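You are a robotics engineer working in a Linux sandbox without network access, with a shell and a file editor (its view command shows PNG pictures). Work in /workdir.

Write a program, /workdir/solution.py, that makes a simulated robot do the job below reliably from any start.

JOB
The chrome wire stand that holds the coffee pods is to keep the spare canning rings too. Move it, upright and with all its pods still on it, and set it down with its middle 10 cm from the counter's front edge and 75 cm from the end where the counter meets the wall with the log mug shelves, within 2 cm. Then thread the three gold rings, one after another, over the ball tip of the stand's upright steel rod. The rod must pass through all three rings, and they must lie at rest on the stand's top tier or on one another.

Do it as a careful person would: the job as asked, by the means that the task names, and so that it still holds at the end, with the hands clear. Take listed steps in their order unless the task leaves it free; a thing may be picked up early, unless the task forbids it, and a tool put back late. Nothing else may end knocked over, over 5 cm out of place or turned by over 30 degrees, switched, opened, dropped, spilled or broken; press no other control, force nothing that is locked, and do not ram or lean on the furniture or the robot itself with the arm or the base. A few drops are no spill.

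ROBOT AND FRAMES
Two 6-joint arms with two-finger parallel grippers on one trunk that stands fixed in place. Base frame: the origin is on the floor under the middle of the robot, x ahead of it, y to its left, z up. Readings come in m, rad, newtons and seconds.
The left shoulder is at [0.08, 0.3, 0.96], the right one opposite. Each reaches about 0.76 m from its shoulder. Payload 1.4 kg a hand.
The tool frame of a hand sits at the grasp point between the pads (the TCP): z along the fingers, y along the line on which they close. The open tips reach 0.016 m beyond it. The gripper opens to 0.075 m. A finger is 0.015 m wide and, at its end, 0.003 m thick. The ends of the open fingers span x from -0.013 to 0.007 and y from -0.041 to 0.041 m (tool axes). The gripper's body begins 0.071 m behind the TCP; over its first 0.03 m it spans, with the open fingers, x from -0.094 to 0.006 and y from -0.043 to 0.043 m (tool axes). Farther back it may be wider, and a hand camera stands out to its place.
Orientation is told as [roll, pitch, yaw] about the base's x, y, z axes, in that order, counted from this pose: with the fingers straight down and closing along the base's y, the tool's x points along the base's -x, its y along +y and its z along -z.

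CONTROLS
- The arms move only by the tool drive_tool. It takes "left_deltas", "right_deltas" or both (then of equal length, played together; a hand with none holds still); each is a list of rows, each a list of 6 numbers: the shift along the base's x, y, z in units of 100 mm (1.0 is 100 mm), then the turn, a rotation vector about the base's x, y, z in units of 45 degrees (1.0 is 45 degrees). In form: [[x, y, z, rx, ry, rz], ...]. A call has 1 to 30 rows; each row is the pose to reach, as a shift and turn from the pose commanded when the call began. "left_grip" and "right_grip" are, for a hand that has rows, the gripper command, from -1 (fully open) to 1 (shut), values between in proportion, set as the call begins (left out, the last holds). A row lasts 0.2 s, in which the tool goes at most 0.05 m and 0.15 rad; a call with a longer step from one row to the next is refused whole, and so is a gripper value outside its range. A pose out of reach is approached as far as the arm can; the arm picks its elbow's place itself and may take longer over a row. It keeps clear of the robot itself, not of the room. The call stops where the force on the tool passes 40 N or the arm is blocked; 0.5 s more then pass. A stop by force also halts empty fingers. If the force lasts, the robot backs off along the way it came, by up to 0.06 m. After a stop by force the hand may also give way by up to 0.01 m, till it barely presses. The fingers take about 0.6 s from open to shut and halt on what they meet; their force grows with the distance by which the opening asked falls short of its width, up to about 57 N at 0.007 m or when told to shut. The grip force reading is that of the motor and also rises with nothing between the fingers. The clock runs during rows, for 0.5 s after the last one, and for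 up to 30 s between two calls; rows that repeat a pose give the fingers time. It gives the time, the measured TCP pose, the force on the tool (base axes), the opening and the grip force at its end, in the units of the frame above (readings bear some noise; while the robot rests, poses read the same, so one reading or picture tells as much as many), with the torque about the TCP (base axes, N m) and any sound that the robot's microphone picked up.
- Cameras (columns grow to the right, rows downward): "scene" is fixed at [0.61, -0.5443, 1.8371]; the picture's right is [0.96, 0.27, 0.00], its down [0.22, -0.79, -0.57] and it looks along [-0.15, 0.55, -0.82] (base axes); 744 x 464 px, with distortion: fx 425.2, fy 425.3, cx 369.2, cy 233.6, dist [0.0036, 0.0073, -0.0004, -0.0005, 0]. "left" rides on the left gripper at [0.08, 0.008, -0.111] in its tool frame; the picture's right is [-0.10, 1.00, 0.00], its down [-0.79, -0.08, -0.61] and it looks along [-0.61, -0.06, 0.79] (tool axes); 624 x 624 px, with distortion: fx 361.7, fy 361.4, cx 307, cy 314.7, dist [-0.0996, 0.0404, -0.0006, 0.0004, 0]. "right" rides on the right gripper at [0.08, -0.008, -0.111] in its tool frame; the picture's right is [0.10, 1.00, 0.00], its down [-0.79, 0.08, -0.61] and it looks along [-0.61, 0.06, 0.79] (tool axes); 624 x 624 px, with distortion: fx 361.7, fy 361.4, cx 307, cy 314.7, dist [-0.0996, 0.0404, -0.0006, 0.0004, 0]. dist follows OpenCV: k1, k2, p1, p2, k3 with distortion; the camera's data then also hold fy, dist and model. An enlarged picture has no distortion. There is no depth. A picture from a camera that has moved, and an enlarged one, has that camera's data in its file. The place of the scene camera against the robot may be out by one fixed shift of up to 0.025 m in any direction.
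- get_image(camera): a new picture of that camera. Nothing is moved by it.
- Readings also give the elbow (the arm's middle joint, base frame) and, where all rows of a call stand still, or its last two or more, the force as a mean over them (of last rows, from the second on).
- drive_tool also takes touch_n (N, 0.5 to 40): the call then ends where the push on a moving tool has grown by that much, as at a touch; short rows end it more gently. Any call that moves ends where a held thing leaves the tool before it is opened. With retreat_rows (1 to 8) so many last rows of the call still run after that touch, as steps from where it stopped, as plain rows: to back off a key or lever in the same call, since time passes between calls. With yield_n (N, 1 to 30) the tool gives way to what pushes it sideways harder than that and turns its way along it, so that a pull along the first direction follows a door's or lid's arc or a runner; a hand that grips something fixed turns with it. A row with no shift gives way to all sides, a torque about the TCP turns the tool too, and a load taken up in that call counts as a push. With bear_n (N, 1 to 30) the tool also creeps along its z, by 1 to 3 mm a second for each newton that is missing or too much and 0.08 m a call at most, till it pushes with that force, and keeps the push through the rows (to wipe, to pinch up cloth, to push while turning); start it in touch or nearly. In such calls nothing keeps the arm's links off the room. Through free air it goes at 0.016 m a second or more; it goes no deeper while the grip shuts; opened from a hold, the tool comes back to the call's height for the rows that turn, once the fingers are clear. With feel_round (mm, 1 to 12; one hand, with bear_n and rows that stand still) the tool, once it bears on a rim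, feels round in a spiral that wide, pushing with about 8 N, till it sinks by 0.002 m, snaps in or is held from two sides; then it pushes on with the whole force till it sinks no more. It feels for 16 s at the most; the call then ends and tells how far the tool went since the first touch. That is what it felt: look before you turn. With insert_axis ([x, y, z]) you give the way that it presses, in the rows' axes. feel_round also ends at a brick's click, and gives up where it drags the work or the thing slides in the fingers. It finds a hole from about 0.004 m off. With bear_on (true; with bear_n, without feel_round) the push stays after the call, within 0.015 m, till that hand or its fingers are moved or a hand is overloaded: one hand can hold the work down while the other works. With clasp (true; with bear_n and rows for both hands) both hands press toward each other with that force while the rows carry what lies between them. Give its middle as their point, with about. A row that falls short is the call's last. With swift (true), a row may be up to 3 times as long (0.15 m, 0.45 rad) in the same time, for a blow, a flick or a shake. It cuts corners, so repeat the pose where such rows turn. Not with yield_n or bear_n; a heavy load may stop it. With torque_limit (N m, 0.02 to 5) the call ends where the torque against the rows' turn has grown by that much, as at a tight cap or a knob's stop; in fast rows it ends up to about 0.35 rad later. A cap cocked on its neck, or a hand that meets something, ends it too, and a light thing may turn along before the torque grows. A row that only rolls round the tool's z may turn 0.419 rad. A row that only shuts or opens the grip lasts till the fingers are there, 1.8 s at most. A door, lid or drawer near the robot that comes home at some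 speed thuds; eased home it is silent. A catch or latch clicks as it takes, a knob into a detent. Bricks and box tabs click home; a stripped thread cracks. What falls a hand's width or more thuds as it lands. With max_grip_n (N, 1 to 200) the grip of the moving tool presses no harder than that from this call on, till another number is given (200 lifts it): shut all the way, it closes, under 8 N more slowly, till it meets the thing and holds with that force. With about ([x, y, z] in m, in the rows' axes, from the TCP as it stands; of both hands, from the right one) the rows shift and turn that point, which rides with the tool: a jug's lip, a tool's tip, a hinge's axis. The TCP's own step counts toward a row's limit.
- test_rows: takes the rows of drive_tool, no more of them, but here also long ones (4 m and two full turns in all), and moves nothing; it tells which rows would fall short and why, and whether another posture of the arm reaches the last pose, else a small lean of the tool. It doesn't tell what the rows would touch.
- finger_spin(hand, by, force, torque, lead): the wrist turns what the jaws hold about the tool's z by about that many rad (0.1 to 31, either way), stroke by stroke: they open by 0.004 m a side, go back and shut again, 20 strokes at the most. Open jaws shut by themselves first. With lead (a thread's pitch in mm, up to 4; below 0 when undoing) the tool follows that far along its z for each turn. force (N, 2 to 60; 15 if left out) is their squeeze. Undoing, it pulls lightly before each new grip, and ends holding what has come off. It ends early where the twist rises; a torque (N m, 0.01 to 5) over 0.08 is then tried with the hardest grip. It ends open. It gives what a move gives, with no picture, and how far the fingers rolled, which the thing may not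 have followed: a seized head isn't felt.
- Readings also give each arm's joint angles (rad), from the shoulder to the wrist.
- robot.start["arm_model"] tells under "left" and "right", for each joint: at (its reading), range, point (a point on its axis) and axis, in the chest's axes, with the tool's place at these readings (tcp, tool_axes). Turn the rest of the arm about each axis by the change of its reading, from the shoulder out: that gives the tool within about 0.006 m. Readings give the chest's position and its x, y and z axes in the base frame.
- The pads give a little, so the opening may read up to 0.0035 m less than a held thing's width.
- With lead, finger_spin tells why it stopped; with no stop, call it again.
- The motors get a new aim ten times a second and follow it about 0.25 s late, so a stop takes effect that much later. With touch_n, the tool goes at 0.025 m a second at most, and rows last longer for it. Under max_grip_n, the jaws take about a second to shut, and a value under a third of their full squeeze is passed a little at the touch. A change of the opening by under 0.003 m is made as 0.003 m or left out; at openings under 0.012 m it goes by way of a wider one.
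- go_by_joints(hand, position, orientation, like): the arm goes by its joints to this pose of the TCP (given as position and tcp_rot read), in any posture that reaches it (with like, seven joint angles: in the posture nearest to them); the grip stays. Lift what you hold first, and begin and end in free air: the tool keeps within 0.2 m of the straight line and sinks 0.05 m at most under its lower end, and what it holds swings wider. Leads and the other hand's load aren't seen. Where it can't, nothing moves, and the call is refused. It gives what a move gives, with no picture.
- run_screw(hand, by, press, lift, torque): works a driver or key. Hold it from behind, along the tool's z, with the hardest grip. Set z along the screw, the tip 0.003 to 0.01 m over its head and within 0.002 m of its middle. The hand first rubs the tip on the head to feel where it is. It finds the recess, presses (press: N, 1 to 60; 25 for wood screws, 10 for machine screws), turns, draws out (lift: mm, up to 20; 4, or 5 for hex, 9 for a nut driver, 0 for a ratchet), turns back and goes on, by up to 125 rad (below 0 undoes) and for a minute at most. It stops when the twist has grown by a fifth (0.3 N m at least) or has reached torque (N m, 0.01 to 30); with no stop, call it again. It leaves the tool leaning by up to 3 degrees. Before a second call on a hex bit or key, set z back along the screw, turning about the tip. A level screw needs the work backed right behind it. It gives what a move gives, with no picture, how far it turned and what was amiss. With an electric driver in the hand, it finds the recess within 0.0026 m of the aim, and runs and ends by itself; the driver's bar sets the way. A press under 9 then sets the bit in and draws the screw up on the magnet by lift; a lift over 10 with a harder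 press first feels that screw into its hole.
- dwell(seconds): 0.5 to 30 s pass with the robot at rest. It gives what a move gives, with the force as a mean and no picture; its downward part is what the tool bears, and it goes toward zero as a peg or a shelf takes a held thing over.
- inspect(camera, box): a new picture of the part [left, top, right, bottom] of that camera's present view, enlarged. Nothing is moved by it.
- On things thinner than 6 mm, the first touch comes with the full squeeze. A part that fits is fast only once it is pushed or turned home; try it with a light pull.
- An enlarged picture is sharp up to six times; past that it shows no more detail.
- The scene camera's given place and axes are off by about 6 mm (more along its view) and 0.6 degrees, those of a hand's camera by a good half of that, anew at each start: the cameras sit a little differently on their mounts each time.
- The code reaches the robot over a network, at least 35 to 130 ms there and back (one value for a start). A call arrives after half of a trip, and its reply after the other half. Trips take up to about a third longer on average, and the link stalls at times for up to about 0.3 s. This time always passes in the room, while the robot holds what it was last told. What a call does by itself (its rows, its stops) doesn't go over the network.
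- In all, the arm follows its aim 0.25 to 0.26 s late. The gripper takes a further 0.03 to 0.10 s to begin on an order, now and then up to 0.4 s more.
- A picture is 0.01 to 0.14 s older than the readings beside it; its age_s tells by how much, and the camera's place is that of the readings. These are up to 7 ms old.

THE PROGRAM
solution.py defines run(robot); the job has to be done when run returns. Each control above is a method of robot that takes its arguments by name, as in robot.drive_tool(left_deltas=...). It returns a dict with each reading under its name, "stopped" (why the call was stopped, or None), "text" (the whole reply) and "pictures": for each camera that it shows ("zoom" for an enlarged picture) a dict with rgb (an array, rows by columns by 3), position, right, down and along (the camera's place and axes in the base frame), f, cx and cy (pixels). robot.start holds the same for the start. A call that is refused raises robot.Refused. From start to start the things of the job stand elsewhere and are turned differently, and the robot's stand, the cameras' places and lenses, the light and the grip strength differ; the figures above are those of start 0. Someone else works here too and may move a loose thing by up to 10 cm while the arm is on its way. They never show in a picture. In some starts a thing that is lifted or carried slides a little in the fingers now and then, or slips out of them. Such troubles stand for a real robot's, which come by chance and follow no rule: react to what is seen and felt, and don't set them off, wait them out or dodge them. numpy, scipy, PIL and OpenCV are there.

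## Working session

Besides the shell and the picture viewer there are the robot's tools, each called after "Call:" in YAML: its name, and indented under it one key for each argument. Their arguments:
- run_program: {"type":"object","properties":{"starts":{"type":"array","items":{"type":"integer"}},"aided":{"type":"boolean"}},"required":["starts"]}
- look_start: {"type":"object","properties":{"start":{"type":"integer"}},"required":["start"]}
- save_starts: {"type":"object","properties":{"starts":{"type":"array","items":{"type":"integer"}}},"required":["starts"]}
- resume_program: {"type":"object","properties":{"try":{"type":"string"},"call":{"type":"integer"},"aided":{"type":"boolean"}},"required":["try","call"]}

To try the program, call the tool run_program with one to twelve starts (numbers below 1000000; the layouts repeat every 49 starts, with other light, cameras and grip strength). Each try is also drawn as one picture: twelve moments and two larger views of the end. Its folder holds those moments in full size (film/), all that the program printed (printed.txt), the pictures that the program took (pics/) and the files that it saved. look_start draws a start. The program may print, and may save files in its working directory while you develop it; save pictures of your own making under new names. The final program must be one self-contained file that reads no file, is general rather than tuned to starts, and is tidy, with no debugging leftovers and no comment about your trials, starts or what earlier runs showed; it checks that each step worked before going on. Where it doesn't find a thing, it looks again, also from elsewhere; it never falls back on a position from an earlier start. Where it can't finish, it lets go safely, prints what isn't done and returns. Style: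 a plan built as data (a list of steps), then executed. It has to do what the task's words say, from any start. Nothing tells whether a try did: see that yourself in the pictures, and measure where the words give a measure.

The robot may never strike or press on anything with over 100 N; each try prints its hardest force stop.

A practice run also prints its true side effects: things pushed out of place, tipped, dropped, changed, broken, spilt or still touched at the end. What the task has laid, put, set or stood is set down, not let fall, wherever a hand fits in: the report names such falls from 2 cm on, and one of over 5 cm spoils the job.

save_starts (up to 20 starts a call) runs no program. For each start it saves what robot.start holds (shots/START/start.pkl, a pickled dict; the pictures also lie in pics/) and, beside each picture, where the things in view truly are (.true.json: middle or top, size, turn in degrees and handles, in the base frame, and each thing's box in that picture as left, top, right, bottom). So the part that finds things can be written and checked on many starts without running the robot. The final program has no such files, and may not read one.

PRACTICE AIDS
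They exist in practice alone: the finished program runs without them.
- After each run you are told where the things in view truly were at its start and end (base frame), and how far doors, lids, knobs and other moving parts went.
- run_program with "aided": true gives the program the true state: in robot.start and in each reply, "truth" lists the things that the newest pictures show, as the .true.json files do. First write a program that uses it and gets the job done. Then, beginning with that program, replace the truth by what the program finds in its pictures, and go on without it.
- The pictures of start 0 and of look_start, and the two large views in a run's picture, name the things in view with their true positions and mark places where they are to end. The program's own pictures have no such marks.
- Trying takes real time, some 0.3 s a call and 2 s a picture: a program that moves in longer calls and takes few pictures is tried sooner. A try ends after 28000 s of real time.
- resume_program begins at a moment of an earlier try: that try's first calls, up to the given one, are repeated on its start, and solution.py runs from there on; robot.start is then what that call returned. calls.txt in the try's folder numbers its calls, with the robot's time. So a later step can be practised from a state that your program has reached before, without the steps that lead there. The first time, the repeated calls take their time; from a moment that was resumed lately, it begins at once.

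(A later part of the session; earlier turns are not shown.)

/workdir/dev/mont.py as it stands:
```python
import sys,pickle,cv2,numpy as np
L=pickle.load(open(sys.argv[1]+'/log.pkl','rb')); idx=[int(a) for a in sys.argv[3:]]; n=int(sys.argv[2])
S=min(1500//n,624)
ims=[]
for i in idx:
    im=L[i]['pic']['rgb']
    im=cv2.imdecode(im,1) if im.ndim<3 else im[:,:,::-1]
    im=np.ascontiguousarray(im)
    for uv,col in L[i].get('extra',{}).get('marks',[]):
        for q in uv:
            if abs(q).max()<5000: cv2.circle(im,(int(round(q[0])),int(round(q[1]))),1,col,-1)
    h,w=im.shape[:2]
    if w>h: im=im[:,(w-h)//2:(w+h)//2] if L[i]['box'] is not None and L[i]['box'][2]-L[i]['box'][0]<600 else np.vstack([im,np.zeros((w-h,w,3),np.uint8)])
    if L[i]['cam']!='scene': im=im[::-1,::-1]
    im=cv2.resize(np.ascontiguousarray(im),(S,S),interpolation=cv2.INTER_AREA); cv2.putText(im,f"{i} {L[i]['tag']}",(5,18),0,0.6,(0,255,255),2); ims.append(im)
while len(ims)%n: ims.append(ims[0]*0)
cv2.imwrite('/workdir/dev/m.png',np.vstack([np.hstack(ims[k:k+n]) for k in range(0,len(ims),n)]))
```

Call:
run_program:
  starts: [36,85,183,232]
  aided: true

```text
start 36: the program ran to its end; ended at 292 s after 216 calls; force stops 0; side effects: none; picture: runs/040_start36/film.png
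truly, at the start (base frame, m): pod stand middle [0.272, 0.634, 1.035], turned 126.0 degrees; coffee counter top [1.219, -0.056, 0.91], turned -45.0 degrees; canning ring middle [0.38, 0.501, 0.917], turned 19.0 degrees; canning ring middle [0.469, 0.405, 0.917], turned -108.0 degrees; canning ring middle [0.725, 0.042, 0.917], turned 8.0 degrees; coffee pod middle [0.228, 0.638, 0.94], turned 128.0 degrees; coffee pod middle [0.267, 0.588, 0.94], turned 128.0 degrees; coffee pod middle [0.278, 0.678, 0.94], turned 127.0 degrees; coffee pod middle [0.317, 0.628, 0.94], turned 127.0 degrees; coffee cabinet left drawer middle [0.371, 0.643, 0.742], slid to 0.0 (shut 0.0, open 0.384); mug middle [0.211, 0.803, 1.345], turned 25.0 degrees
truly, at the end (base frame, m): pod stand middle [0.598, 0.246, 1.035], turned 64.0 degrees; coffee counter top [1.219, -0.056, 0.91], turned -45.0 degrees; canning ring middle [0.608, 0.246, 1.116], turned -5.0 degrees; canning ring middle [0.6, 0.243, 1.086], turned -113.0 degrees; canning ring middle [0.614, 0.24, 1.101], turned 5.0 degrees; coffee pod middle [0.556, 0.227, 0.94], turned 66.0 degrees; coffee pod middle [0.58, 0.285, 0.94], turned 67.0 degrees; coffee pod middle [0.614, 0.202, 0.94], turned 65.0 degrees; coffee pod middle [0.639, 0.26, 0.94], turned 66.0 degrees
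truly, parts that move: coffee cabinet left drawer slides from 0 (shut) to 384 (open) mm: 0 at the start, 0 to 0 on the way, 0 at the end; coffee maker lid turns from 0 (shut) to 75 (open) degrees: 54.9 at the start, 54.9 to 54.9 on the way, 54.9 at the end; pendant light switch turns from -25 (shut) to 25 (open) degrees: 25 at the start, 25 to 25 on the way, 25 at the end; ceiling light switch turns from -25 (shut) to 25 (open) degrees: -25 at the start, -25 to -25 on the way, -25 at the end; coffee cabinet right drawer slides from 0 (shut) to 384 (open) mm: 0 at the start, 0 to 0 on the way, 0 at the end; sideboard left drawer slides from 0 (shut) to 384 (open) mm: 0 at the start, 0 to 0 on the way, 0 at the end
thread ring 2: the ring is not to be seen in the hand
Done: the stand is at its new place with the three rings on its rod.

start 85: the program ran to its end; ended at 285 s after 220 calls; force stops 0; side effects: none; picture: runs/040_start85/film.png
truly, at the start (base frame, m): pod stand middle [0.268, 0.637, 1.035], turned 124.0 degrees; coffee counter top [1.219, -0.056, 0.91], turned -45.0 degrees; canning ring middle [0.38, 0.501, 0.917], turned 19.0 degrees; canning ring middle [0.469, 0.405, 0.917], turned -108.0 degrees; canning ring middle [0.725, 0.042, 0.917], turned 8.0 degrees; coffee pod middle [0.224, 0.642, 0.94], turned 126.0 degrees; coffee pod middle [0.262, 0.59, 0.94], turned 126.0 degrees; coffee pod middle [0.276, 0.679, 0.94], turned 125.0 degrees; coffee pod middle [0.313, 0.628, 0.94], turned 126.0 degrees; back door lever middle [-0.165, 0.657, 0.98], turned to -0.0 degrees (shut 0.0, open 45.0); coffee cabinet left drawer middle [0.371, 0.643, 0.742], slid to 0.0 (shut 0.0, open 0.384); mug middle [0.211, 0.803,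 1.345], turned 25.0 degrees
truly, at the end (base frame, m): pod stand middle [0.595, 0.246, 1.035], turned 65.0 degrees; coffee counter top [1.219, -0.056, 0.91], turned -45.0 degrees; canning ring middle [0.598, 0.245, 1.116], turned -25.0 degrees; canning ring middle [0.598, 0.245, 1.086], turned -131.0 degrees; canning ring middle [0.599, 0.245, 1.101], turned 32.0 degrees; coffee pod middle [0.552, 0.227, 0.94], turned 67.0 degrees; coffee pod middle [0.577, 0.286, 0.94], turned 67.0 degrees; coffee pod middle [0.611, 0.203, 0.94], turned 66.0 degrees; coffee pod middle [0.636, 0.261, 0.94], turned 67.0 degrees
truly, parts that move: back door lever turns from 0 (shut) to 45 (open) degrees: -0 at the start, -0 to -0 on the way, -0 at the end; coffee cabinet left drawer slides from 0 (shut) to 384 (open) mm: 0 at the start, 0 to 0 on the way, 0 at the end; coffee maker lid turns from 0 (shut) to 75 (open) degrees: 54.9 at the start, 54.9 to 54.9 on the way, 54.9 at the end; pendant light switch turns from -25 (shut) to 25 (open) degrees: 25 at the start, 25 to 25 on the way, 25 at the end; ceiling light switch turns from -25 (shut) to 25 (open) degrees: -25 at the start, -25 to -25 on the way, -25 at the end; pod coffee maker small cup button slides from 0 (shut) to 3 (open) mm: -0 at the start, -0 to -0 on the way, -0 at the end; pod coffee maker large cup button slides from 0 (shut) to 3 (open) mm: -0 at the start, -0 to -0 on the way, -0 at the end; coffee cabinet right drawer slides from 0 (shut) to 384 (open) mm: 0 at the start, 0 to 0 on the way, 0 at the end
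thread ring 1: the left hand does not see the thing where it was
Done: the stand is at its new place with the three rings on its rod.

start 183: the program ran to its end; ended at 298 s after 226 calls; force stops 0; side effects: none; picture: runs/040_start183/film.png
truly, at the start (base frame, m): pod stand middle [0.272, 0.634, 1.035], turned 126.0 degrees; coffee counter top [1.219, -0.056, 0.91], turned -45.0 degrees; canning ring middle [0.38, 0.501, 0.917], turned 19.0 degrees; canning ring middle [0.469, 0.405, 0.917], turned -108.0 degrees; canning ring middle [0.725, 0.042, 0.917], turned 8.0 degrees; coffee pod middle [0.228, 0.638, 0.94], turned 128.0 degrees; coffee pod middle [0.268, 0.588, 0.94], turned 128.0 degrees; coffee pod middle [0.278, 0.678, 0.94], turned 127.0 degrees; coffee pod middle [0.317, 0.628, 0.94], turned 127.0 degrees; coffee cabinet left drawer middle [0.371, 0.643, 0.742], slid to 0.0 (shut 0.0, open 0.384); mug middle [0.211, 0.803, 1.345], turned 25.0 degrees
truly, at the end (base frame, m): pod stand middle [0.596, 0.246, 1.035], turned 61.0 degrees; coffee counter top [1.219, -0.056, 0.91], turned -45.0 degrees; canning ring middle [0.607, 0.244, 1.116], turned -22.0 degrees; canning ring middle [0.599, 0.247, 1.086], turned -132.0 degrees; canning ring middle [0.618, 0.242, 1.101], turned 37.0 degrees; coffee pod middle [0.553, 0.23, 0.94], turned 63.0 degrees; coffee pod middle [0.581, 0.287, 0.94], turned 63.0 degrees; coffee pod middle [0.61, 0.203, 0.94], turned 62.0 degrees
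truly, parts that move: coffee cabinet left drawer slides from 0 (shut) to 384 (open) mm: 0 at the start, 0 to 0 on the way, 0 at the end; coffee maker lid turns from 0 (shut) to 75 (open) degrees: 54.9 at the start, 54.9 to 54.9 on the way, 54.9 at the end; pendant light switch turns from -25 (shut) to 25 (open) degrees: 25 at the start, 25 to 25 on the way, 25 at the end; ceiling light switch turns from -25 (shut) to 25 (open) degrees: -25 at the start, -25 to -25 on the way, -25 at the end; pod coffee maker small cup button slides from 0 (shut) to 3 (open) mm: -0 at the start, -0 to -0 on the way, -0 at the end; pod coffee maker large cup button slides from 0 (shut) to 3 (open) mm: -0 at the start, -0 to -0 on the way, -0 at the end; coffee cabinet right drawer slides from 0 (shut) to 384 (open) mm: 0 at the start, 0 to 0 on the way, 0 at the end; sideboard left drawer slides from 0 (shut) to 384 (open) mm: 0 at the start, 0 to 0 on the way, 0 at the end
thread ring 2: the ring is not to be seen in the hand
Done: the stand is at its new place with the three rings on its rod.

start 232: the program ran to its end; ended at 319 s after 222 calls; force stops 0; side effects: none; picture: runs/040_start232/film.png
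truly, at the start (base frame, m): pod stand middle [0.272, 0.634, 1.035], turned 126.0 degrees; coffee counter top [1.219, -0.056, 0.91], turned -45.0 degrees; canning ring middle [0.38, 0.501, 0.917], turned 19.0 degrees; canning ring middle [0.469, 0.405, 0.917], turned -108.0 degrees; canning ring middle [0.725, 0.042, 0.917], turned 8.0 degrees; coffee pod middle [0.228, 0.638, 0.94], turned 128.0 degrees; coffee pod middle [0.267, 0.588, 0.94], turned 127.0 degrees; coffee pod middle [0.278, 0.678, 0.94], turned 127.0 degrees; coffee pod middle [0.317, 0.628, 0.94], turned 127.0 degrees; coffee cabinet left drawer middle [0.371, 0.643, 0.742], slid to 0.0 (shut 0.0, open 0.384); mug middle [0.211, 0.803, 1.345], turned 25.0 degrees
truly, at the end (base frame, m): pod stand middle [0.598, 0.246, 1.035], turned 64.0 degrees; coffee counter top [1.219, -0.056, 0.91], turned -45.0 degrees; canning ring middle [0.602, 0.248, 1.116], turned -23.0 degrees; canning ring middle [0.596, 0.246, 1.086], turned -126.0 degrees; canning ring middle [0.603, 0.246, 1.101], turned 16.0 degrees; coffee pod middle [0.556, 0.228, 0.94], turned 66.0 degrees; coffee pod middle [0.581, 0.285, 0.94], turned 66.0 degrees; coffee pod middle [0.616, 0.203, 0.94], turned 65.0 degrees
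truly, parts that move: coffee cabinet left drawer slides from 0 (shut) to 384 (open) mm: 0 at the start, 0 to 0 on the way, 0 at the end; coffee maker lid turns from 0 (shut) to 75 (open) degrees: 54.9 at the start, 54.9 to 54.9 on the way, 54.9 at the end; pendant light switch turns from -25 (shut) to 25 (open) degrees: 25 at the start, 25 to 25 on the way, 25 at the end; ceiling light switch turns from -25 (shut) to 25 (open) degrees: -25 at the start, -25 to -25 on the way, -25 at the end; pod coffee maker small cup button slides from 0 (shut) to 3 (open) mm: -0 at the start, -0 to -0 on the way, -0 at the end; pod coffee maker large cup button slides from 0 (shut) to 3 (open) mm: -0 at the start, -0 to -0 on the way, -0 at the end; coffee cabinet right drawer slides from 0 (shut) to 384 (open) mm: 0 at the start, 0 to 0 on the way, 0 at the end; sideboard left drawer slides from 0 (shut) to 384 (open) mm: 0 at the start, 0 to 0 on the way, 0 at the end
thread ring 2: the ring is not to be seen in the hand
Done: the stand is at its new place with the three rings on its rod.
```

```bash
cd /workdir; cat dev/tr.sh; sh dev/tr.sh 040_start183 | grep -v " j " | cut -c1-260
```

```text
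#!/bin/sh
# compact trace: joins fit lines to their picture, leaves out scene surveys
python3 - "$@" <<'P'
import sys,re
L=open('/workdir/runs/'+sys.argv[1]+'/trace.txt').read().split('\n'); a=int(sys.argv[2]) if len(sys.argv)>2 else 0; b=int(sys.argv[3]) if len(sys.argv)>3 else 9999
out=[]
for l in L:
    if l.startswith('     '): out[-1]+=' |'+re.sub(r' +',' ',l)
    else: out.append(l)
n=0
for l in out:
    m=re.match(r'\[(\d+)\]',l); n=int(m.group(1)) if m else n
    if not a<=n<=b: continue
    if len(sys.argv)<5 and re.search(r'PIC \d+ scene (see_rings|find|level|see_stand)',l) and '[(' not in l: continue
    print(re.sub(r' +',' ',l).replace('[ ','[').replace("('canni', ","(R").replace("('pod s', ","(S")[:230])
P
[1] t=3.2 draw_back l n=13 [261 301 929] t15 y0 g74.9 F[0 1 2] m314/15 
[3] t=6.4 draw_back r n=9 [262 -300 930] t15 y-0 g74.9 F[3 0 2] m145/15 
[5] PIC 1 scene find<search [(S[0.272, 0.634, 1.035], 0), (R[0.38, 0.501, 0.917], 0), (R[0.469, 0.405, 0.917], 0), (R[0.725, 0.042, 0.917], 0)]
[6] t=11.8 withdraw l n=16 [202 158 928] t15 y-45 g74.9 F[-1 0 2] m3/0 
[14] PIC 8 scene see_corner<search 
[15] PIC 9 scene see_corner<search | WALL [12. 714. 910.] [0.701 -0.713 0. ] 0.62
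[17] t=22.8 line_up l n=27 [213 430 1106] t45 y72 g74.9 F[-1 0 -2] m2/1 
[18] PIC 11 left sight<line_up | stand 0.60 [273 645 922] d[-9 7 12] lean[0.8 -2.6] err[2 5 12]
[20] t=30.4 withdraw l n=29 [202 158 932] t17 y-45 g74.9 F[1 -1 2] m3/1 
[27] t=34.8 take_stand l n=3 [202 158 932] t17 y-45 g74.9 F[1 0 0] m0/0 
[28] t=40.8 take_stand l n=27 [200 453 1110] t47 y67 g74.9 F[-1 -1 -2] m3/1 
[29] PIC 18 left sight<take_stand | stand 0.62 [276 639 911] d[-5 2 1] lean[0.6 -0.2] err[5 5 1]
[30] t=43.8 take_stand l n=9 [225 526 1112] t87 y69 g74.9 F[1 0 2] m1/0 
[31] PIC 19 left sight<take_stand | stand 0.59 [264 637 914] d[-14 -1 4] lean[1.2 0. ] err[-5 3 4]
[32] t=45.6 take_stand l n=3 [240 582 1114] t87 y69 g74.9 F[-1 -3 -3] m5/0 
[33] PIC 20 left sight<take_stand | stand 0.63 [266 640 911] d[-2 2 1] lean[0.4 -0.4] err[-5 5 1]
[34] t=47.9 take_stand l n=5 [261 638 1114] t87 y69 g74.9 F[-3 -5 -3] m6/1 
[35] PIC 21 left sight<take_stand | stand 0.59 [266 638 911] d[-1 0 1] lean[0.1 0.1] err[-6 5 1]
[36] t=50.2 take_stand l n=3 [261 638 1116] t87 y69 g6.6 F[-1 -2 0] m4/1 
[41] PIC 22 scene see_held_stand<carry_stand [(S[0.271, 0.635, 1.06], 0)] | stand 0.52 [282 636 938] d[15 -5 -1] lean[-0.1 0. ] err[11 1 3]
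[48] PIC 23 scene see_held_stand<carry_stand [(S[0.295, 0.539, 1.065], 1)] | stand 0.59 [307 539 944] d[1 3 2] lean[-0.9 -0.8] err[10 -1 4]
[54] PIC 24 scene see_held_stand<carry_stand [(S[0.368, 0.463, 1.056], 1)] | stand 0.62 [377 461 936] d[0 1 1] lean[0.5 0. ] err[10 -2 5]
[60] PIC 25 scene see_held_stand<carry_stand [(S[0.444, 0.391, 1.06], 1)] | stand 0.60 [454 390 939] d[-1 5 -1] lean[-0.3 -0.5] err[9 -2 4]
[66] PIC 26 scene see_held_stand<carry_stand [(S[0.519, 0.313, 1.059], 1)] | stand 0.58 [529 311 938] d[-1 2 -2] lean[-0.5 0.1] err[8 -1 4]
[72] PIC 27 scene see_held_stand<place_stand [(S[0.595, 0.246, 1.062], 1)] | stand 0.55 [604 246 939] d[0 2 -3] lean[-0.8 -0.5] err[8 -1 2]
[76] t=83.2 lower_stand l n=9 [590 245 1119] t90 y1 g6.6 F[4 -1 3] m10/2 
[77] PIC 28 scene see_held_stand<place_stand [(S[0.594, 0.246, 1.037], 1)] | stand 0.55 [604 245 915] d[-6 1 3] lean[-1.1 -0.3] err[8 -1 3]
[78] t=85.4 release_stand l n=3 [589 245 1113] t88 y0 g74.9 F[2 -1 2] m4/0 
[79] t=91.0 withdraw l n=25 [202 159 938] t17 y-47 g74.9 F[0 -1 3] m3/1 
[81] PIC 29 scene see_corner<move_stand [(S[0.596, 0.247, 1.035], 0)]
[82] PIC 30 scene see_corner<move_stand | WALL [11. 715. 910.] [0.701 -0.713 0. ] 1.0
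[88] t=96.2 look_at_stack l n=3 [202 159 938] t17 y-47 g74.9 F[0 -1 0] m0/0 
[89] t=100.0 look_at_stack l n=16 [459 261 1169] t44 y-7 g74.9 F[-4 0 -4] m1/1 
[90] PIC 36 left sight<orient | stand 0.73 [605 247 905] d[2 0 -5] lean[-0.5 0.2] err[8 1 -5]
[91] PIC 37 left see_top_ring<look_at_stack | ring_ 0.00 [603 247 1085] d[0 0 0] lean[0. 0.] err[134 -158 168] | ring_ 0.00 [603 247 1100] d[0 0 0] lean[0. 0.] err[134 -158 183] | ring_ 0.00 [603 247 1115] d[0 0 0] lean[0. 0.] err
[92] t=105.8 withdraw l n=19 [203 159 933] t17 y-47 g74.9 F[-1 -1 2] m3/0 
[94] t=110.3 take_ring l n=3 [203 159 933] t17 y-47 g39.9 F[0 -1 0] m0/0 
[95] t=115.3 take_ring l n=22 [454 435 968] t47 y17 g39.9 F[0 -1 0] m4/0 
[96] PIC 38 left sight<take_ring | ring_ 0.79 [473 408 917] d[-4 3 -1] lean[0.2 0. ] err[4 3 0]
[97] t=116.8 take_ring l n=3 [449 437 952] t47 y16 g39.9 F[0 0 2] m5/1 
[98] PIC 39 left sight<take_ring | ring_ 0.75 [472 409 918] d[-2 2 0] lean[0.3 -0. ] err[3 4 1]
[99] t=118.9 take_ring l n=5 [448 438 932] t47 y16 g39.9 F[-2 -1 6] m10/1 
[100] t=120.5 take_ring l n=3 [448 440 932] t47 y17 g6.3 F[-2 -1 4] m10/1 
[101] t=121.8 take_ring l n=4 [447 439 963] t47 y16 g6.3 F[0 0 -2] m7/1 
[102] PIC 40 left see_held_ring<take_ring [(R[0.465, 0.405, 0.949], 1)] | ring_ 0.66 [469 410 949] d[-2 -1 0] lean[-0.5 1. ] err[4 5 0]
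[103] t=123.2 thread l n=2 [456 434 963] t47 y16 g6.3 F[-4 -1 -1] m2/1 
[104] PIC 41 left see_held_ring<thread [(R[0.473, 0.402, 0.949], 1)] | ring_ 0.66 [477 405 949] d[0 0 0] lean[-0.2 1.1] err[4 3 0]
[105] PIC 42 scene stand_has_moved<thread 
[106] t=129.7 thread l n=26 [593 278 1204] t62 y-2 g6.3 F[2 0 2] m2/0 
[107] PIC 43 left see_held_ring<thread [(R[0.601, 0.245, 1.187], 14)] | ring_ 0.57 [605 245 1192] d[-1 -1 0] lean[-14.2 1.5] err[4 0 5]
[108] PIC 44 left orient_by_ball<thread | tip_o 0.68 [601 247 915] d[-2 0 5] lean[0. 0.] err[5 0 5]
[109] t=134.3 thread l n=16 [593 279 1116] t47 y-3 g6.3 F[-6 0 -5] m1/0 
[110] PIC 45 left see_held_ring<thread [(R[0.597, 0.244, 1.099], 1)] | ring_ 0.63 [604 248 1097] d[2 0 0] lean[0.1 1.2] err[7 4 -2]
[111] PIC 46 left sight<orient | stand 0.49 [604 250 909] d[1 2 -1] lean[-0.6 0.4] err[7 4 -1]
[112] t=137.2 lay_ring l n=7 [593 282 1103] t48 y-3 g6.3 F[6 -2 4] m2/0 
[113] t=138.5 lay_ring l n=3 [593 285 1103] t48 y-2 g20.1 F[6 -1 4] m2/1 
[114] t=141.9 lay_ring l n=14 [544 286 1140] t48 y-2 g20.1 F[-1 1 -2] m6/1 
[115] t=143.5 look_at_stack l n=3 [544 286 1142] t48 y-2 g74.9 F[3 1 1] m5/1 
[116] t=145.1 look_at_stack l n=5 [456 262 1166] t44 y-7 g74.9 F[4 1 4] m4/0 
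[117] PIC 47 left sight<orient [(S[0.596, 0.246, 1.035], 0), (R[0.598, 0.246, 1.086], 0)] | stand 0.71 [604 242 907] d[0 -6 -3] lean[-0.1 -0.2] err[8 -5 -3]
[118] PIC 48 left see_top_ring<look_at_stack | ring_ 0.73 [606 247 1085] d[2 0 0] lean[0.3 0.1] err[8 1 -1] | ring_ 0.73 [606 247 1085] d[2 0 -15] lean[0.3 0.1] err[8 1 -1] | ring_ 0.21 [556 267 1117] d[-48 20 2] lean[4.9 6.5] err
[119] t=150.7 withdraw l n=18 [202 158 934] t17 y-47 g74.9 F[1 -1 2] m4/1 
[128] t=156.1 take_ring l n=3 [203 158 934] t17 y-47 g39.9 F[0 0 0] m0/0 
[129] t=162.1 take_ring l n=27 [705 9 1012] t70 y-24 g39.9 F[0 0 1] m9/1 
[130] PIC 56 left sight<take_ring | ring_ 0.76 [734 44 926] d[1 5 8] lean[-0.3 -0.2] err[9 2 9]
[131] t=163.8 take_ring l n=3 [704 12 985] t68 y-25 g39.9 F[10 -5 1] m21/2 
[132] t=164.8 take_ring l n=2 [706 11 1006] t70 y-25 g39.9 F[-11 4 -3] m14/1 
[133] t=165.8 take_ring l n=2 [705 12 1001] t69 y-24 g39.9 F[8 -4 2] m6/1 
[134] PIC 57 left sight<take_ring | ring_ 0.75 [733 44 918] d[0 0 0] lean[-0. 0.1] err[8 2 1]
[135] t=169.1 take_ring l n=11 [705 11 937] t70 y-24 g39.9 F[2 -2 2] m9/1 
[136] t=170.5 take_ring l n=3 [706 10 939] t70 y-25 g7.9 F[0 -1 2] m11/1 
[137] t=171.9 take_ring l n=4 [705 10 964] t69 y-25 g7.6 F[-1 0 -2] m16/1 
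[138] PIC 58 left see_held_ring<take_ring [(R[0.72, 0.043, 0.943], 3)] | ring_ 0.00 [733 43 944] d[0 0 0] lean[0.1 -0.2] err[13 0 1] | ring_ 0.00 [733 43 944] d[0 0 0] lean[0.1 -0.2] err[13 0 1] | ring_ 0.00 [733 43 944] d[0 0 0] 
!!! thread ring 2: the ring is not to be seen in the hand
[139] PIC 59 scene stand_has_moved<let_go 
[140] t=174.8 put_ring_aside l n=6 [688 53 948] t69 y-18 g7.6 F[3 -2 0] m3/1 
[141] t=176.6 lay_ring l n=6 [688 51 939] t70 y-18 g7.6 F[1 -1 2] m12/1 
[142] t=178.0 lay_ring l n=3 [688 51 938] t70 y-19 g19.5 F[0 0 2] m12/1 
[143] t=180.6 lay_ring l n=10 [640 67 973] t69 y-19 g19.5 F[5 -2 0] m9/1 
[144] t=185.6 withdraw l n=22 [201 159 943] t18 y-47 g19.5 F[-2 -1 0] m3/0 
[146] PIC 60 scene see_stand<find [(R[0.701, 0.085, 0.917], 0)] | stand 0.61 [604 245 912] d[0 -2 2] lean[0.1 0. ] err[9 -1 2] | PODS 4
[153] t=190.9 look_at_stack l n=3 [201 158 943] t18 y-47 g74.6 F[-1 0 0] m0/0 
[154] t=194.5 look_at_stack l n=15 [459 259 1162] t42 y-6 g74.6 F[-5 0 -4] m3/1 
[155] PIC 67 left sight<orient | stand 0.69 [614 256 918] d[10 9 8] lean[-2.7 -2.8] err[12 4 7]
[156] PIC 68 left see_top_ring<look_at_stack | ring_ 0.73 [607 246 1085] d[3 0 0] lean[0.1 0.1] err[9 0 -1] | ring_ 0.74 [607 246 1085] d[3 0 -15] lean[0.1 0.1] err[9 0 -1] | ring_ 0.19 [557 262 1118] d[-48 15 3] lean[4.2 2.2] err
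[157] t=200.4 withdraw l n=19 [202 158 933] t17 y-46 g74.6 F[0 0 1] m3/1 
[159] t=202.8 take_ring l n=3 [202 158 933] t17 y-46 g39.6 F[2 0 1] m0/0 
[160] t=208.4 take_ring l n=25 [683 52 990] t58 y-21 g39.6 F[-8 2 -2] m6/1 
[161] PIC 69 left sight<take_ring | ring_ 0.78 [711 87 924] d[2 4 7] lean[-0.2 -0.5] err[10 2 7]
[162] t=210.0 take_ring l n=3 [683 54 970] t57 y-21 g39.6 F[9 -4 1] m14/2 
[163] t=211.0 take_ring l n=2 [684 53 975] t58 y-21 g39.6 F[8 -4 1] m13/1 
[164] t=212.0 take_ring l n=2 [682 54 981] t58 y-21 g39.6 F[-2 0 -2] m11/1 
[165] PIC 70 left sight<take_ring | ring_ 0.78 [710 86 919] d[0 0 1] lean[0. 0.] err[9 1 2]
[166] t=214.7 take_ring l n=8 [684 53 938] t59 y-21 g39.6 F[9 -3 2] m4/1 
[167] t=216.2 take_ring l n=3 [684 53 938] t59 y-21 g7.3 F[9 -3 2] m4/1 
[168] t=217.6 take_ring l n=4 [683 52 967] t59 y-21 g7.3 F[-5 2 -1] m1/0 
[169] PIC 71 left see_held_ring<take_ring [(R[0.698, 0.085, 0.948], 1)] | ring_ 0.71 [705 86 950] d[-4 1 3] lean[-3.6 -4.3] err[7 1 2]
[170] t=219.8 thread l n=6 [641 63 961] t58 y-21 g7.3 F[7 -2 1] m10/1 
[171] PIC 72 left see_held_ring<thread [(R[0.656, 0.098, 0.942], 2)] | ring_ 0.73 [663 97 942] d[0 0 -1] lean[-1.6 -1.4] err[7 -1 0]
[172] PIC 73 scene stand_has_moved<thread 
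[173] t=225.9 thread l n=24 [587 211 1214] t64 y-9 g7.3 F[0 -1 -1] m6/1 
[174] PIC 74 left see_held_ring<thread [(R[0.597, 0.242, 1.197], 5)] | ring_ 0.57 [601 249 1196] d[-2 2 1] lean[-7.4 -2.3] err[4 7 -1] | ring_ 0.61 [601 249 1196] d[-2 2 1] lean[-7.7 -2.2] err[4 7 -1] | ring_ 0.56 [597 248 1210] d
[175] PIC 75 left orient_by_ball<thread | tip_o 0.61 [605 251 908] d[1 5 -2] lean[0. 0.] err[9 5 -2]
[176] t=230.6 thread l n=14 [592 213 1132] t58 y-9 g7.3 F[2 -1 2] m8/1 
[177] PIC 76 left see_held_ring<thread [(R[0.601, 0.244, 1.116], 2)] | ring_ 0.62 [598 248 1116] d[-7 1 1] lean[0.2 -4. ] err[-3 4 0]
[178] PIC 77 left sight<orient | stand 0.48 [606 246 909] d[2 -1 -1] lean[-0.3 0. ] err[10 0 -1]
[179] t=233.5 lay_ring l n=7 [604 210 1118] t60 y-9 g7.3 F[6 -1 4] m4/0 
[180] t=234.9 lay_ring l n=3 [603 209 1118] t60 y-9 g20.1 F[5 -1 4] m3/1 
[181] t=237.5 lay_ring l n=10 [553 218 1154] t60 y-9 g20.1 F[4 0 2] m6/1 
[182] t=239.1 look_at_stack l n=3 [554 218 1155] t60 y-9 g74.6 F[5 0 4] m5/0 
[183] t=240.7 look_at_stack l n=5 [457 261 1171] t45 y-6 g74.6 F[-1 0 -3] m5/1 
[184] PIC 78 left sight<orient [(R[0.599, 0.247, 1.086], 0), (R[0.618, 0.242, 1.098], 29)] | stand 0.65 [602 241 905] d[-2 -6 -5] lean[0.4 0.5] err[7 -4 -5]
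[185] PIC 79 left see_top_ring<look_at_stack | ring_ 0.76 [608 247 1085] d[4 0 0] lean[0.2 0.2] err[9 0 -1] | ring_ 0.76 [608 247 1085] d[4 0 -15] lean[0.2 0.2] err[9 0 -1] | ring_ 0.43 [568 258 1115] d[-36 11 0] lean[4.1 -0.1] er
[186] t=246.3 withdraw l n=18 [202 158 934] t17 y-46 g74.6 F[1 0 1] m3/0 
[188] PIC 80 scene see_top_ring<look_at_stack | ring_ 0.75 [627 244 1095] d[22 -2 -5] lean[26.6 -5.9] err[9 2 -3]
[195] t=253.3 take_ring l n=3 [202 158 934] t17 y-46 g39.6 F[0 0 0] m0/0 
[196] t=258.9 take_ring l n=25 [354 520 965] t46 y35 g39.6 F[-3 -2 -2] m5/1 
[197] PIC 87 left sight<take_ring | ring_ 0.81 [381 508 916] d[-8 6 -2] lean[0.7 -0.3] err[1 7 -1]
[198] t=260.4 take_ring l n=3 [348 528 952] t47 y35 g39.6 F[0 -1 2] m5/0 
[199] PIC 88 left sight<take_ring | ring_ 0.77 [380 509 918] d[-1 1 0] lean[0. 0.1] err[0 8 1]
[200] t=262.4 take_ring l n=5 [347 529 931] t47 y35 g39.6 F[-1 -1 6] m9/0 
[201] t=263.9 take_ring l n=3 [348 531 932] t47 y35 g4.3 F[-1 0 4] m10/1 
[202] t=265.2 take_ring l n=4 [348 530 963] t47 y35 g4.3 F[0 0 -2] m6/1 
[203] PIC 89 left see_held_ring<take_ring [(R[0.377, 0.499, 0.949], 0)] | ring_ 0.63 [378 508 949] d[-3 -3 -1] lean[-0.2 0.1] err[1 9 0]
[204] t=266.6 thread l n=2 [358 523 962] t47 y35 g4.3 F[-4 -3 -2] m2/0 
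[205] PIC 90 left see_held_ring<thread [(R[0.386, 0.494, 0.948], 1)] | ring_ 0.64 [388 501 948] d[0 0 1] lean[0.3 0.2] err[2 7 0]
[206] PIC 91 scene stand_has_moved<thread 
[207] t=273.8 thread l n=30 [593 277 1204] t62 y-1 g4.3 F[-2 1 0] m3/1 
[208] PIC 92 left see_held_ring<thread [(R[0.601, 0.243, 1.186], 15)] | ring_ 0.61 [607 245 1192] d[1 0 0] lean[-14.6 0.1] err[6 2 6]
[209] PIC 93 left orient_by_ball<thread | tip_o 0.59 [604 248 915] d[0 2 5] lean[0. 0.] err[8 2 5]
[210] t=278.1 thread l n=14 [595 280 1145] t52 y-2 g4.3 F[3 0 3] m1/0 
[211] PIC 94 left see_held_ring<thread [(R[0.6, 0.244, 1.127], 5)] | ring_ 0.58 [604 248 1126] d[0 0 1] lean[-4.8 0.3] err[4 4 -1]
[212] PIC 95 left sight<orient | stand 0.47 [604 248 910] d[-1 1 0] lean[-0.4 0.4] err[7 3 0]
[213] t=281.5 lay_ring l n=9 [602 281 1133] t51 y-2 g4.3 F[3 -1 4] m10/2 
[214] t=282.9 lay_ring l n=3 [600 282 1130] t51 y-2 g20.5 F[1 0 1] m7/1 
[215] t=285.7 lay_ring l n=11 [551 283 1167] t50 y-2 g20.5 F[2 0 1] m7/1 
[216] t=287.3 look_at_stack l n=3 [549 284 1170] t51 y-2 g74.9 F[-2 0 -3] m3/1 
[217] t=289.3 look_at_stack l n=7 [456 261 1166] t44 y-5 g74.9 F[3 -1 3] m4/0 
[218] PIC 96 left sight<orient [(R[0.607, 0.244, 1.116], 0), (R[0.618, 0.242, 1.101], 0)] | stand 0.65 [604 239 907] d[0 -8 -3] lean[0. 0.1] err[8 -7 -3]
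[219] PIC 97 left see_top_ring<look_at_stack | ring_ 0.48 [609 247 1083] d[5 0 -2] lean[2.8 -0.5] err[10 0 -3] | ring_ 0.46 [608 247 1083] d[4 0 -16] lean[2.9 -0.5] err[9 0 -3] | ring_ 0.72 [614 245 1115] d[10 -2 1] lean[1.2 -0.3]
[220] t=295.0 withdraw l n=18 [201 158 934] t17 y-46 g74.9 F[0 1 0] m3/1 
!!! Done: the stand is at its new place with the three rings on its rod.
END calls 226 pics 103 cpu 48
```

```bash
cd /workdir; python3 dev/mont.py runs/040_start183 3 57 58 71 74 76 77; for s in 36 85 232; do echo == $s; sh dev/tr.sh 040_start$s | grep -v " j " | grep -A22 -m1 "take_ring l n=2. \[\(69\|70\|71\). " | cut -c1-250; done
```

```text
== 36
[129] t=160.6 take_ring l n=27 [711 5 1010] t71 y-24 g39.8 F[-8 4 -1] m7/1 
[130] PIC 53 left sight<take_ring | ring_ 0.76 [728 48 930] d[2 4 13] lean[-0.3 -0.1] err[3 6 13]
[131] t=164.0 take_ring l n=12 [712 6 937] t71 y-24 g39.8 F[0 -1 2] m9/1 
[132] t=165.6 take_ring l n=3 [715 4 947] t73 y-25 g4.4 F[1 0 2] m19/2 
[133] t=167.0 take_ring l n=4 [714 3 983] t73 y-25 g4.3 F[0 0 -1] m5/1 
[134] PIC 54 left see_held_ring<take_ring [(R[0.734, 0.035, 0.958], 7)] | ring_ 0.24 [720 48 963] d[-10 2 0] lean[3.5 -5.2] err[-14 13 5] | ring_ 0.25 [720 48 964] d[-9 2 1] lean[4.2 -5.4] err[-14 13 6] | ring_ 0.41 [711 53 949] d
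!!! thread ring 2: the ring is not to be seen in the hand
[135] PIC 55 scene stand_has_moved<let_go 
[136] t=170.1 put_ring_aside l n=8 [697 48 955] t71 y-18 g4.2 F[2 -1 1] m7/1 
[137] t=171.9 lay_ring l n=6 [698 47 944] t72 y-19 g4.2 F[-1 -1 2] m17/2 
[138] t=173.2 lay_ring l n=3 [698 46 943] t72 y-19 g20.2 F[-1 1 2] m17/2 
[139] t=175.8 lay_ring l n=10 [651 63 979] t72 y-19 g20.2 F[6 -2 0] m8/1 
[140] t=180.8 withdraw l n=22 [202 158 944] t18 y-47 g20.2 F[0 -1 2] m4/1 
[142] PIC 56 scene see_stand<find [(R[0.715, 0.079, 0.917], 0)] | stand 0.63 [600 250 911] d[0 -2 1] lean[-0.1 0.2] err[2 4 1] | PODS 4
[146] t=184.8 look_at_stack l n=3 [202 158 944] t17 y-47 g74.9 F[0 1 0] m0/0 
[147] t=188.6 look_at_stack l n=16 [466 264 1158] t42 y-5 g74.9 F[-4 1 -5] m3/1 
[148] PIC 60 left sight<orient | stand 0.69 [612 251 916] d[12 0 6] lean[-2.5 -3. ] err[9 -1 6]
[149] PIC 61 left see_top_ring<look_at_stack | ring_ 0.71 [602 249 1085] d[2 -3 0] lean[0.3 -0.1] err[2 6 -1] | ring_ 0.71 [602 249 1085] d[1 -3 -14] lean[0.3 -0.1] err[2 6 -1] | ring_ 0.24 [558 278 1115] d[-42 26 0] lean[5. 4.7] 
[150] t=194.4 withdraw l n=19 [202 159 929] t17 y-46 g74.9 F[0 -1 2] m3/0 
[152] t=196.7 take_ring l n=3 [202 159 929] t17 y-46 g39.9 F[0 0 0] m0/0 
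[153] t=202.4 take_ring l n=26 [702 43 996] t64 y-21 g39.9 F[-8 3 -3] m6/1 
[154] PIC 62 left sight<take_ring | ring_ 0.80 [719 84 929] d[2 2 11] lean[-0.1 -0.6] err[4 5 12]
[155] t=205.4 take_ring l n=10 [706 41 937] t65 y-21 g39.9 F[-2 2 0] m11/2 
== 85
[152] t=192.0 take_ring l n=27 [705 6 1015] t70 y-23 g40.0 F[-8 4 -2] m7/1 
[153] PIC 66 left sight<take_ring | ring_ 0.79 [720 46 924] d[0 10 7] lean[-0.6 -0.8] err[-5 4 7]
[154] t=193.9 take_ring l n=5 [702 13 998] t69 y-24 g40.0 F[9 -4 1] m11/1 
[155] t=194.9 take_ring l n=2 [702 13 999] t69 y-24 g40.0 F[6 -3 0] m13/1 
[156] t=195.8 take_ring l n=2 [701 13 1001] t69 y-24 g40.0 F[0 0 -2] m17/1 
[157] PIC 67 left sight<take_ring | ring_ 0.73 [719 45 919] d[-1 0 1] lean[-0.2 -0.1] err[-6 3 2]
[158] t=198.7 take_ring l n=10 [700 13 938] t69 y-23 g40.0 F[3 -2 2] m6/0 
[159] t=200.3 take_ring l n=3 [701 12 940] t70 y-23 g7.7 F[2 0 1] m7/1 
[160] t=201.7 take_ring l n=4 [701 11 968] t69 y-24 g6.7 F[11 -4 0] m13/1 
[161] PIC 68 left see_held_ring<take_ring [(R[0.72, 0.045, 0.944], 5)] | ring_ 0.25 [722 49 950] d[3 6 3] lean[11.7 -1.1] err[2 4 6] | ring_ 0.21 [721 49 952] d[3 6 6] lean[16.5 0.2] err[1 4 8] | ring_ 0.53 [703 49 940] d[-15 6 -7
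[162] t=204.5 thread l n=7 [647 56 973] t69 y-21 g6.7 F[5 -2 0] m9/1 
[163] PIC 69 left see_held_ring<thread [(R[0.664, 0.087, 0.952], 5)] | ring_ 0.61 [644 96 943] d[-3 2 -2] lean[-4.3 -4.5] err[-20 9 -9]
[164] PIC 70 scene stand_has_moved<thread 
[165] t=210.6 thread l n=25 [601 201 1221] t69 y-9 g6.7 F[6 -1 5] m8/1 
[166] PIC 71 left see_held_ring<thread [(R[0.613, 0.231, 1.201], 5)] | ring_ 0.53 [593 241 1195] d[3 1 4] lean[-6.6 -1.5] err[-20 10 -6] | ring_ 0.74 [604 239 1197] d[14 -2 6] lean[-5.3 -0.8] err[-9 8 -4]
[167] PIC 72 left orient_by_ball<thread | tip_o 0.65 [587 254 906] d[-2 12 -4] lean[0. 0.] err[-8 8 -4]
[168] t=213.1 thread l n=5 [584 217 1210] t69 y-9 g6.7 F[9 -2 8] m7/1 
[169] t=214.0 thread l n=2 [585 216 1211] t69 y-10 g6.7 F[6 -2 4] m9/1 
[170] t=215.0 thread l n=2 [584 217 1215] t70 y-9 g6.7 F[0 0 -3] m12/2 
[171] PIC 73 left see_held_ring<thread [(R[0.597, 0.247, 1.196], 6)] | ring_ 0.66 [589 243 1194] d[0 0 0] lean[-6.1 -0.6] err[-8 -4 -2]
[172] PIC 74 left orient_by_ball<thread | tip_o 0.61 [587 242 910] d[-2 0 0] lean[0. 0.] err[-8 -4 0]
[173] t=218.0 thread l n=9 [584 215 1136] t69 y-10 g6.7 F[5 -2 2] m6/1 
[174] PIC 75 left see_held_ring<thread [(R[0.597, 0.246, 1.117], 5)] | ring_ 0.66 [590 241 1116] d[1 0 0] lean[-5.9 -0.6] err[-7 -5 -1]
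== 232
[128] t=175.1 take_ring l n=27 [705 10 1013] t69 y-24 g40.0 F[-8 4 -1] m6/1 
[129] PIC 55 left sight<take_ring | ring_ 0.77 [736 42 925] d[-1 3 8] lean[-0.3 -0.2] err[11 0 8]
[130] t=177.1 take_ring l n=4 [703 12 999] t69 y-25 g40.0 F[10 -5 2] m10/1 
[131] t=178.1 take_ring l n=2 [702 12 1005] t69 y-24 g40.0 F[0 1 -1] m11/1 
[132] PIC 56 left sight<take_ring | ring_ 0.77 [734 40 919] d[-1 -2 1] lean[0. 0.] err[9 -2 2]
[133] t=181.5 take_ring l n=11 [702 9 938] t69 y-24 g40.0 F[10 -4 2] m5/1 
[134] t=182.5 take_ring l n=2 [702 13 938] t69 y-24 g40.0 F[4 -2 0] m11/1 
[135] t=183.8 take_ring l n=2 [701 11 939] t69 y-24 g40.0 F[-4 1 -2] m16/1 
[136] t=185.6 take_ring l n=3 [704 9 951] t70 y-24 g3.5 F[3 -1 -1] m4/0 
[137] t=187.2 take_ring l n=4 [704 10 985] t70 y-24 g3.5 F[-2 1 -2] m7/1 
[138] PIC 57 left see_held_ring<take_ring [(R[0.732, 0.039, 0.952], 0)] | ring_ 0.33 [732 41 956] d[-5 2 -8] lean[9.9 -2.5] err[0 2 4] | ring_ 0.33 [741 47 959] d[4 9 -5] lean[13.5 -4.8] err[9 8 7] | ring_ 0.61 [751 39 952] d[14 1
!!! thread ring 2: the ring is not to be seen in the hand
[139] PIC 58 scene stand_has_moved<let_go 
[140] t=190.4 put_ring_aside l n=7 [690 54 956] t69 y-18 g3.5 F[3 -1 2] m7/0 
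[141] t=192.1 lay_ring l n=5 [692 53 948] t71 y-18 g3.5 F[1 0 2] m21/3 
[142] t=193.8 lay_ring l n=3 [691 53 946] t70 y-18 g20.4 F[-1 -1 2] m18/2 
[143] t=196.4 lay_ring l n=10 [643 67 981] t70 y-19 g20.4 F[6 -2 0] m9/1 
[144] t=201.5 withdraw l n=22 [199 155 949] t18 y-48 g20.4 F[2 0 2] m4/1 
[146] PIC 59 scene see_stand<find [(R[0.717, 0.083, 0.917], 0)] | stand 0.60 [611 243 916] d[2 -1 6] lean[-0.6 -0.1] err[12 -3 6] | PODS 4
[151] t=206.7 look_at_stack l n=3 [199 155 949] t18 y-48 g74.6 F[0 0 0] m0/0 
[152] t=210.8 look_at_stack l n=17 [465 262 1167] t42 y-5 g74.6 F[-4 0 -3] m1/0 
[153] PIC 64 left sight<orient | stand 0.68 [616 254 917] d[7 9 7] lean[-2.9 -3. ] err[12 1 7]
[154] PIC 65 left see_top_ring<look_at_stack | ring_ 0.74 [607 245 1085] d[-2 1 0] lean[0.1 0.1] err[11 -1 -1] | ring_ 0.74 [607 245 1085] d[-2 1 -15] lean[0.1 0.1] err[11 -1 -1] | ring_ 0.22 [594 273 1109] d[-15 28 -6] lean[1.5 1
```

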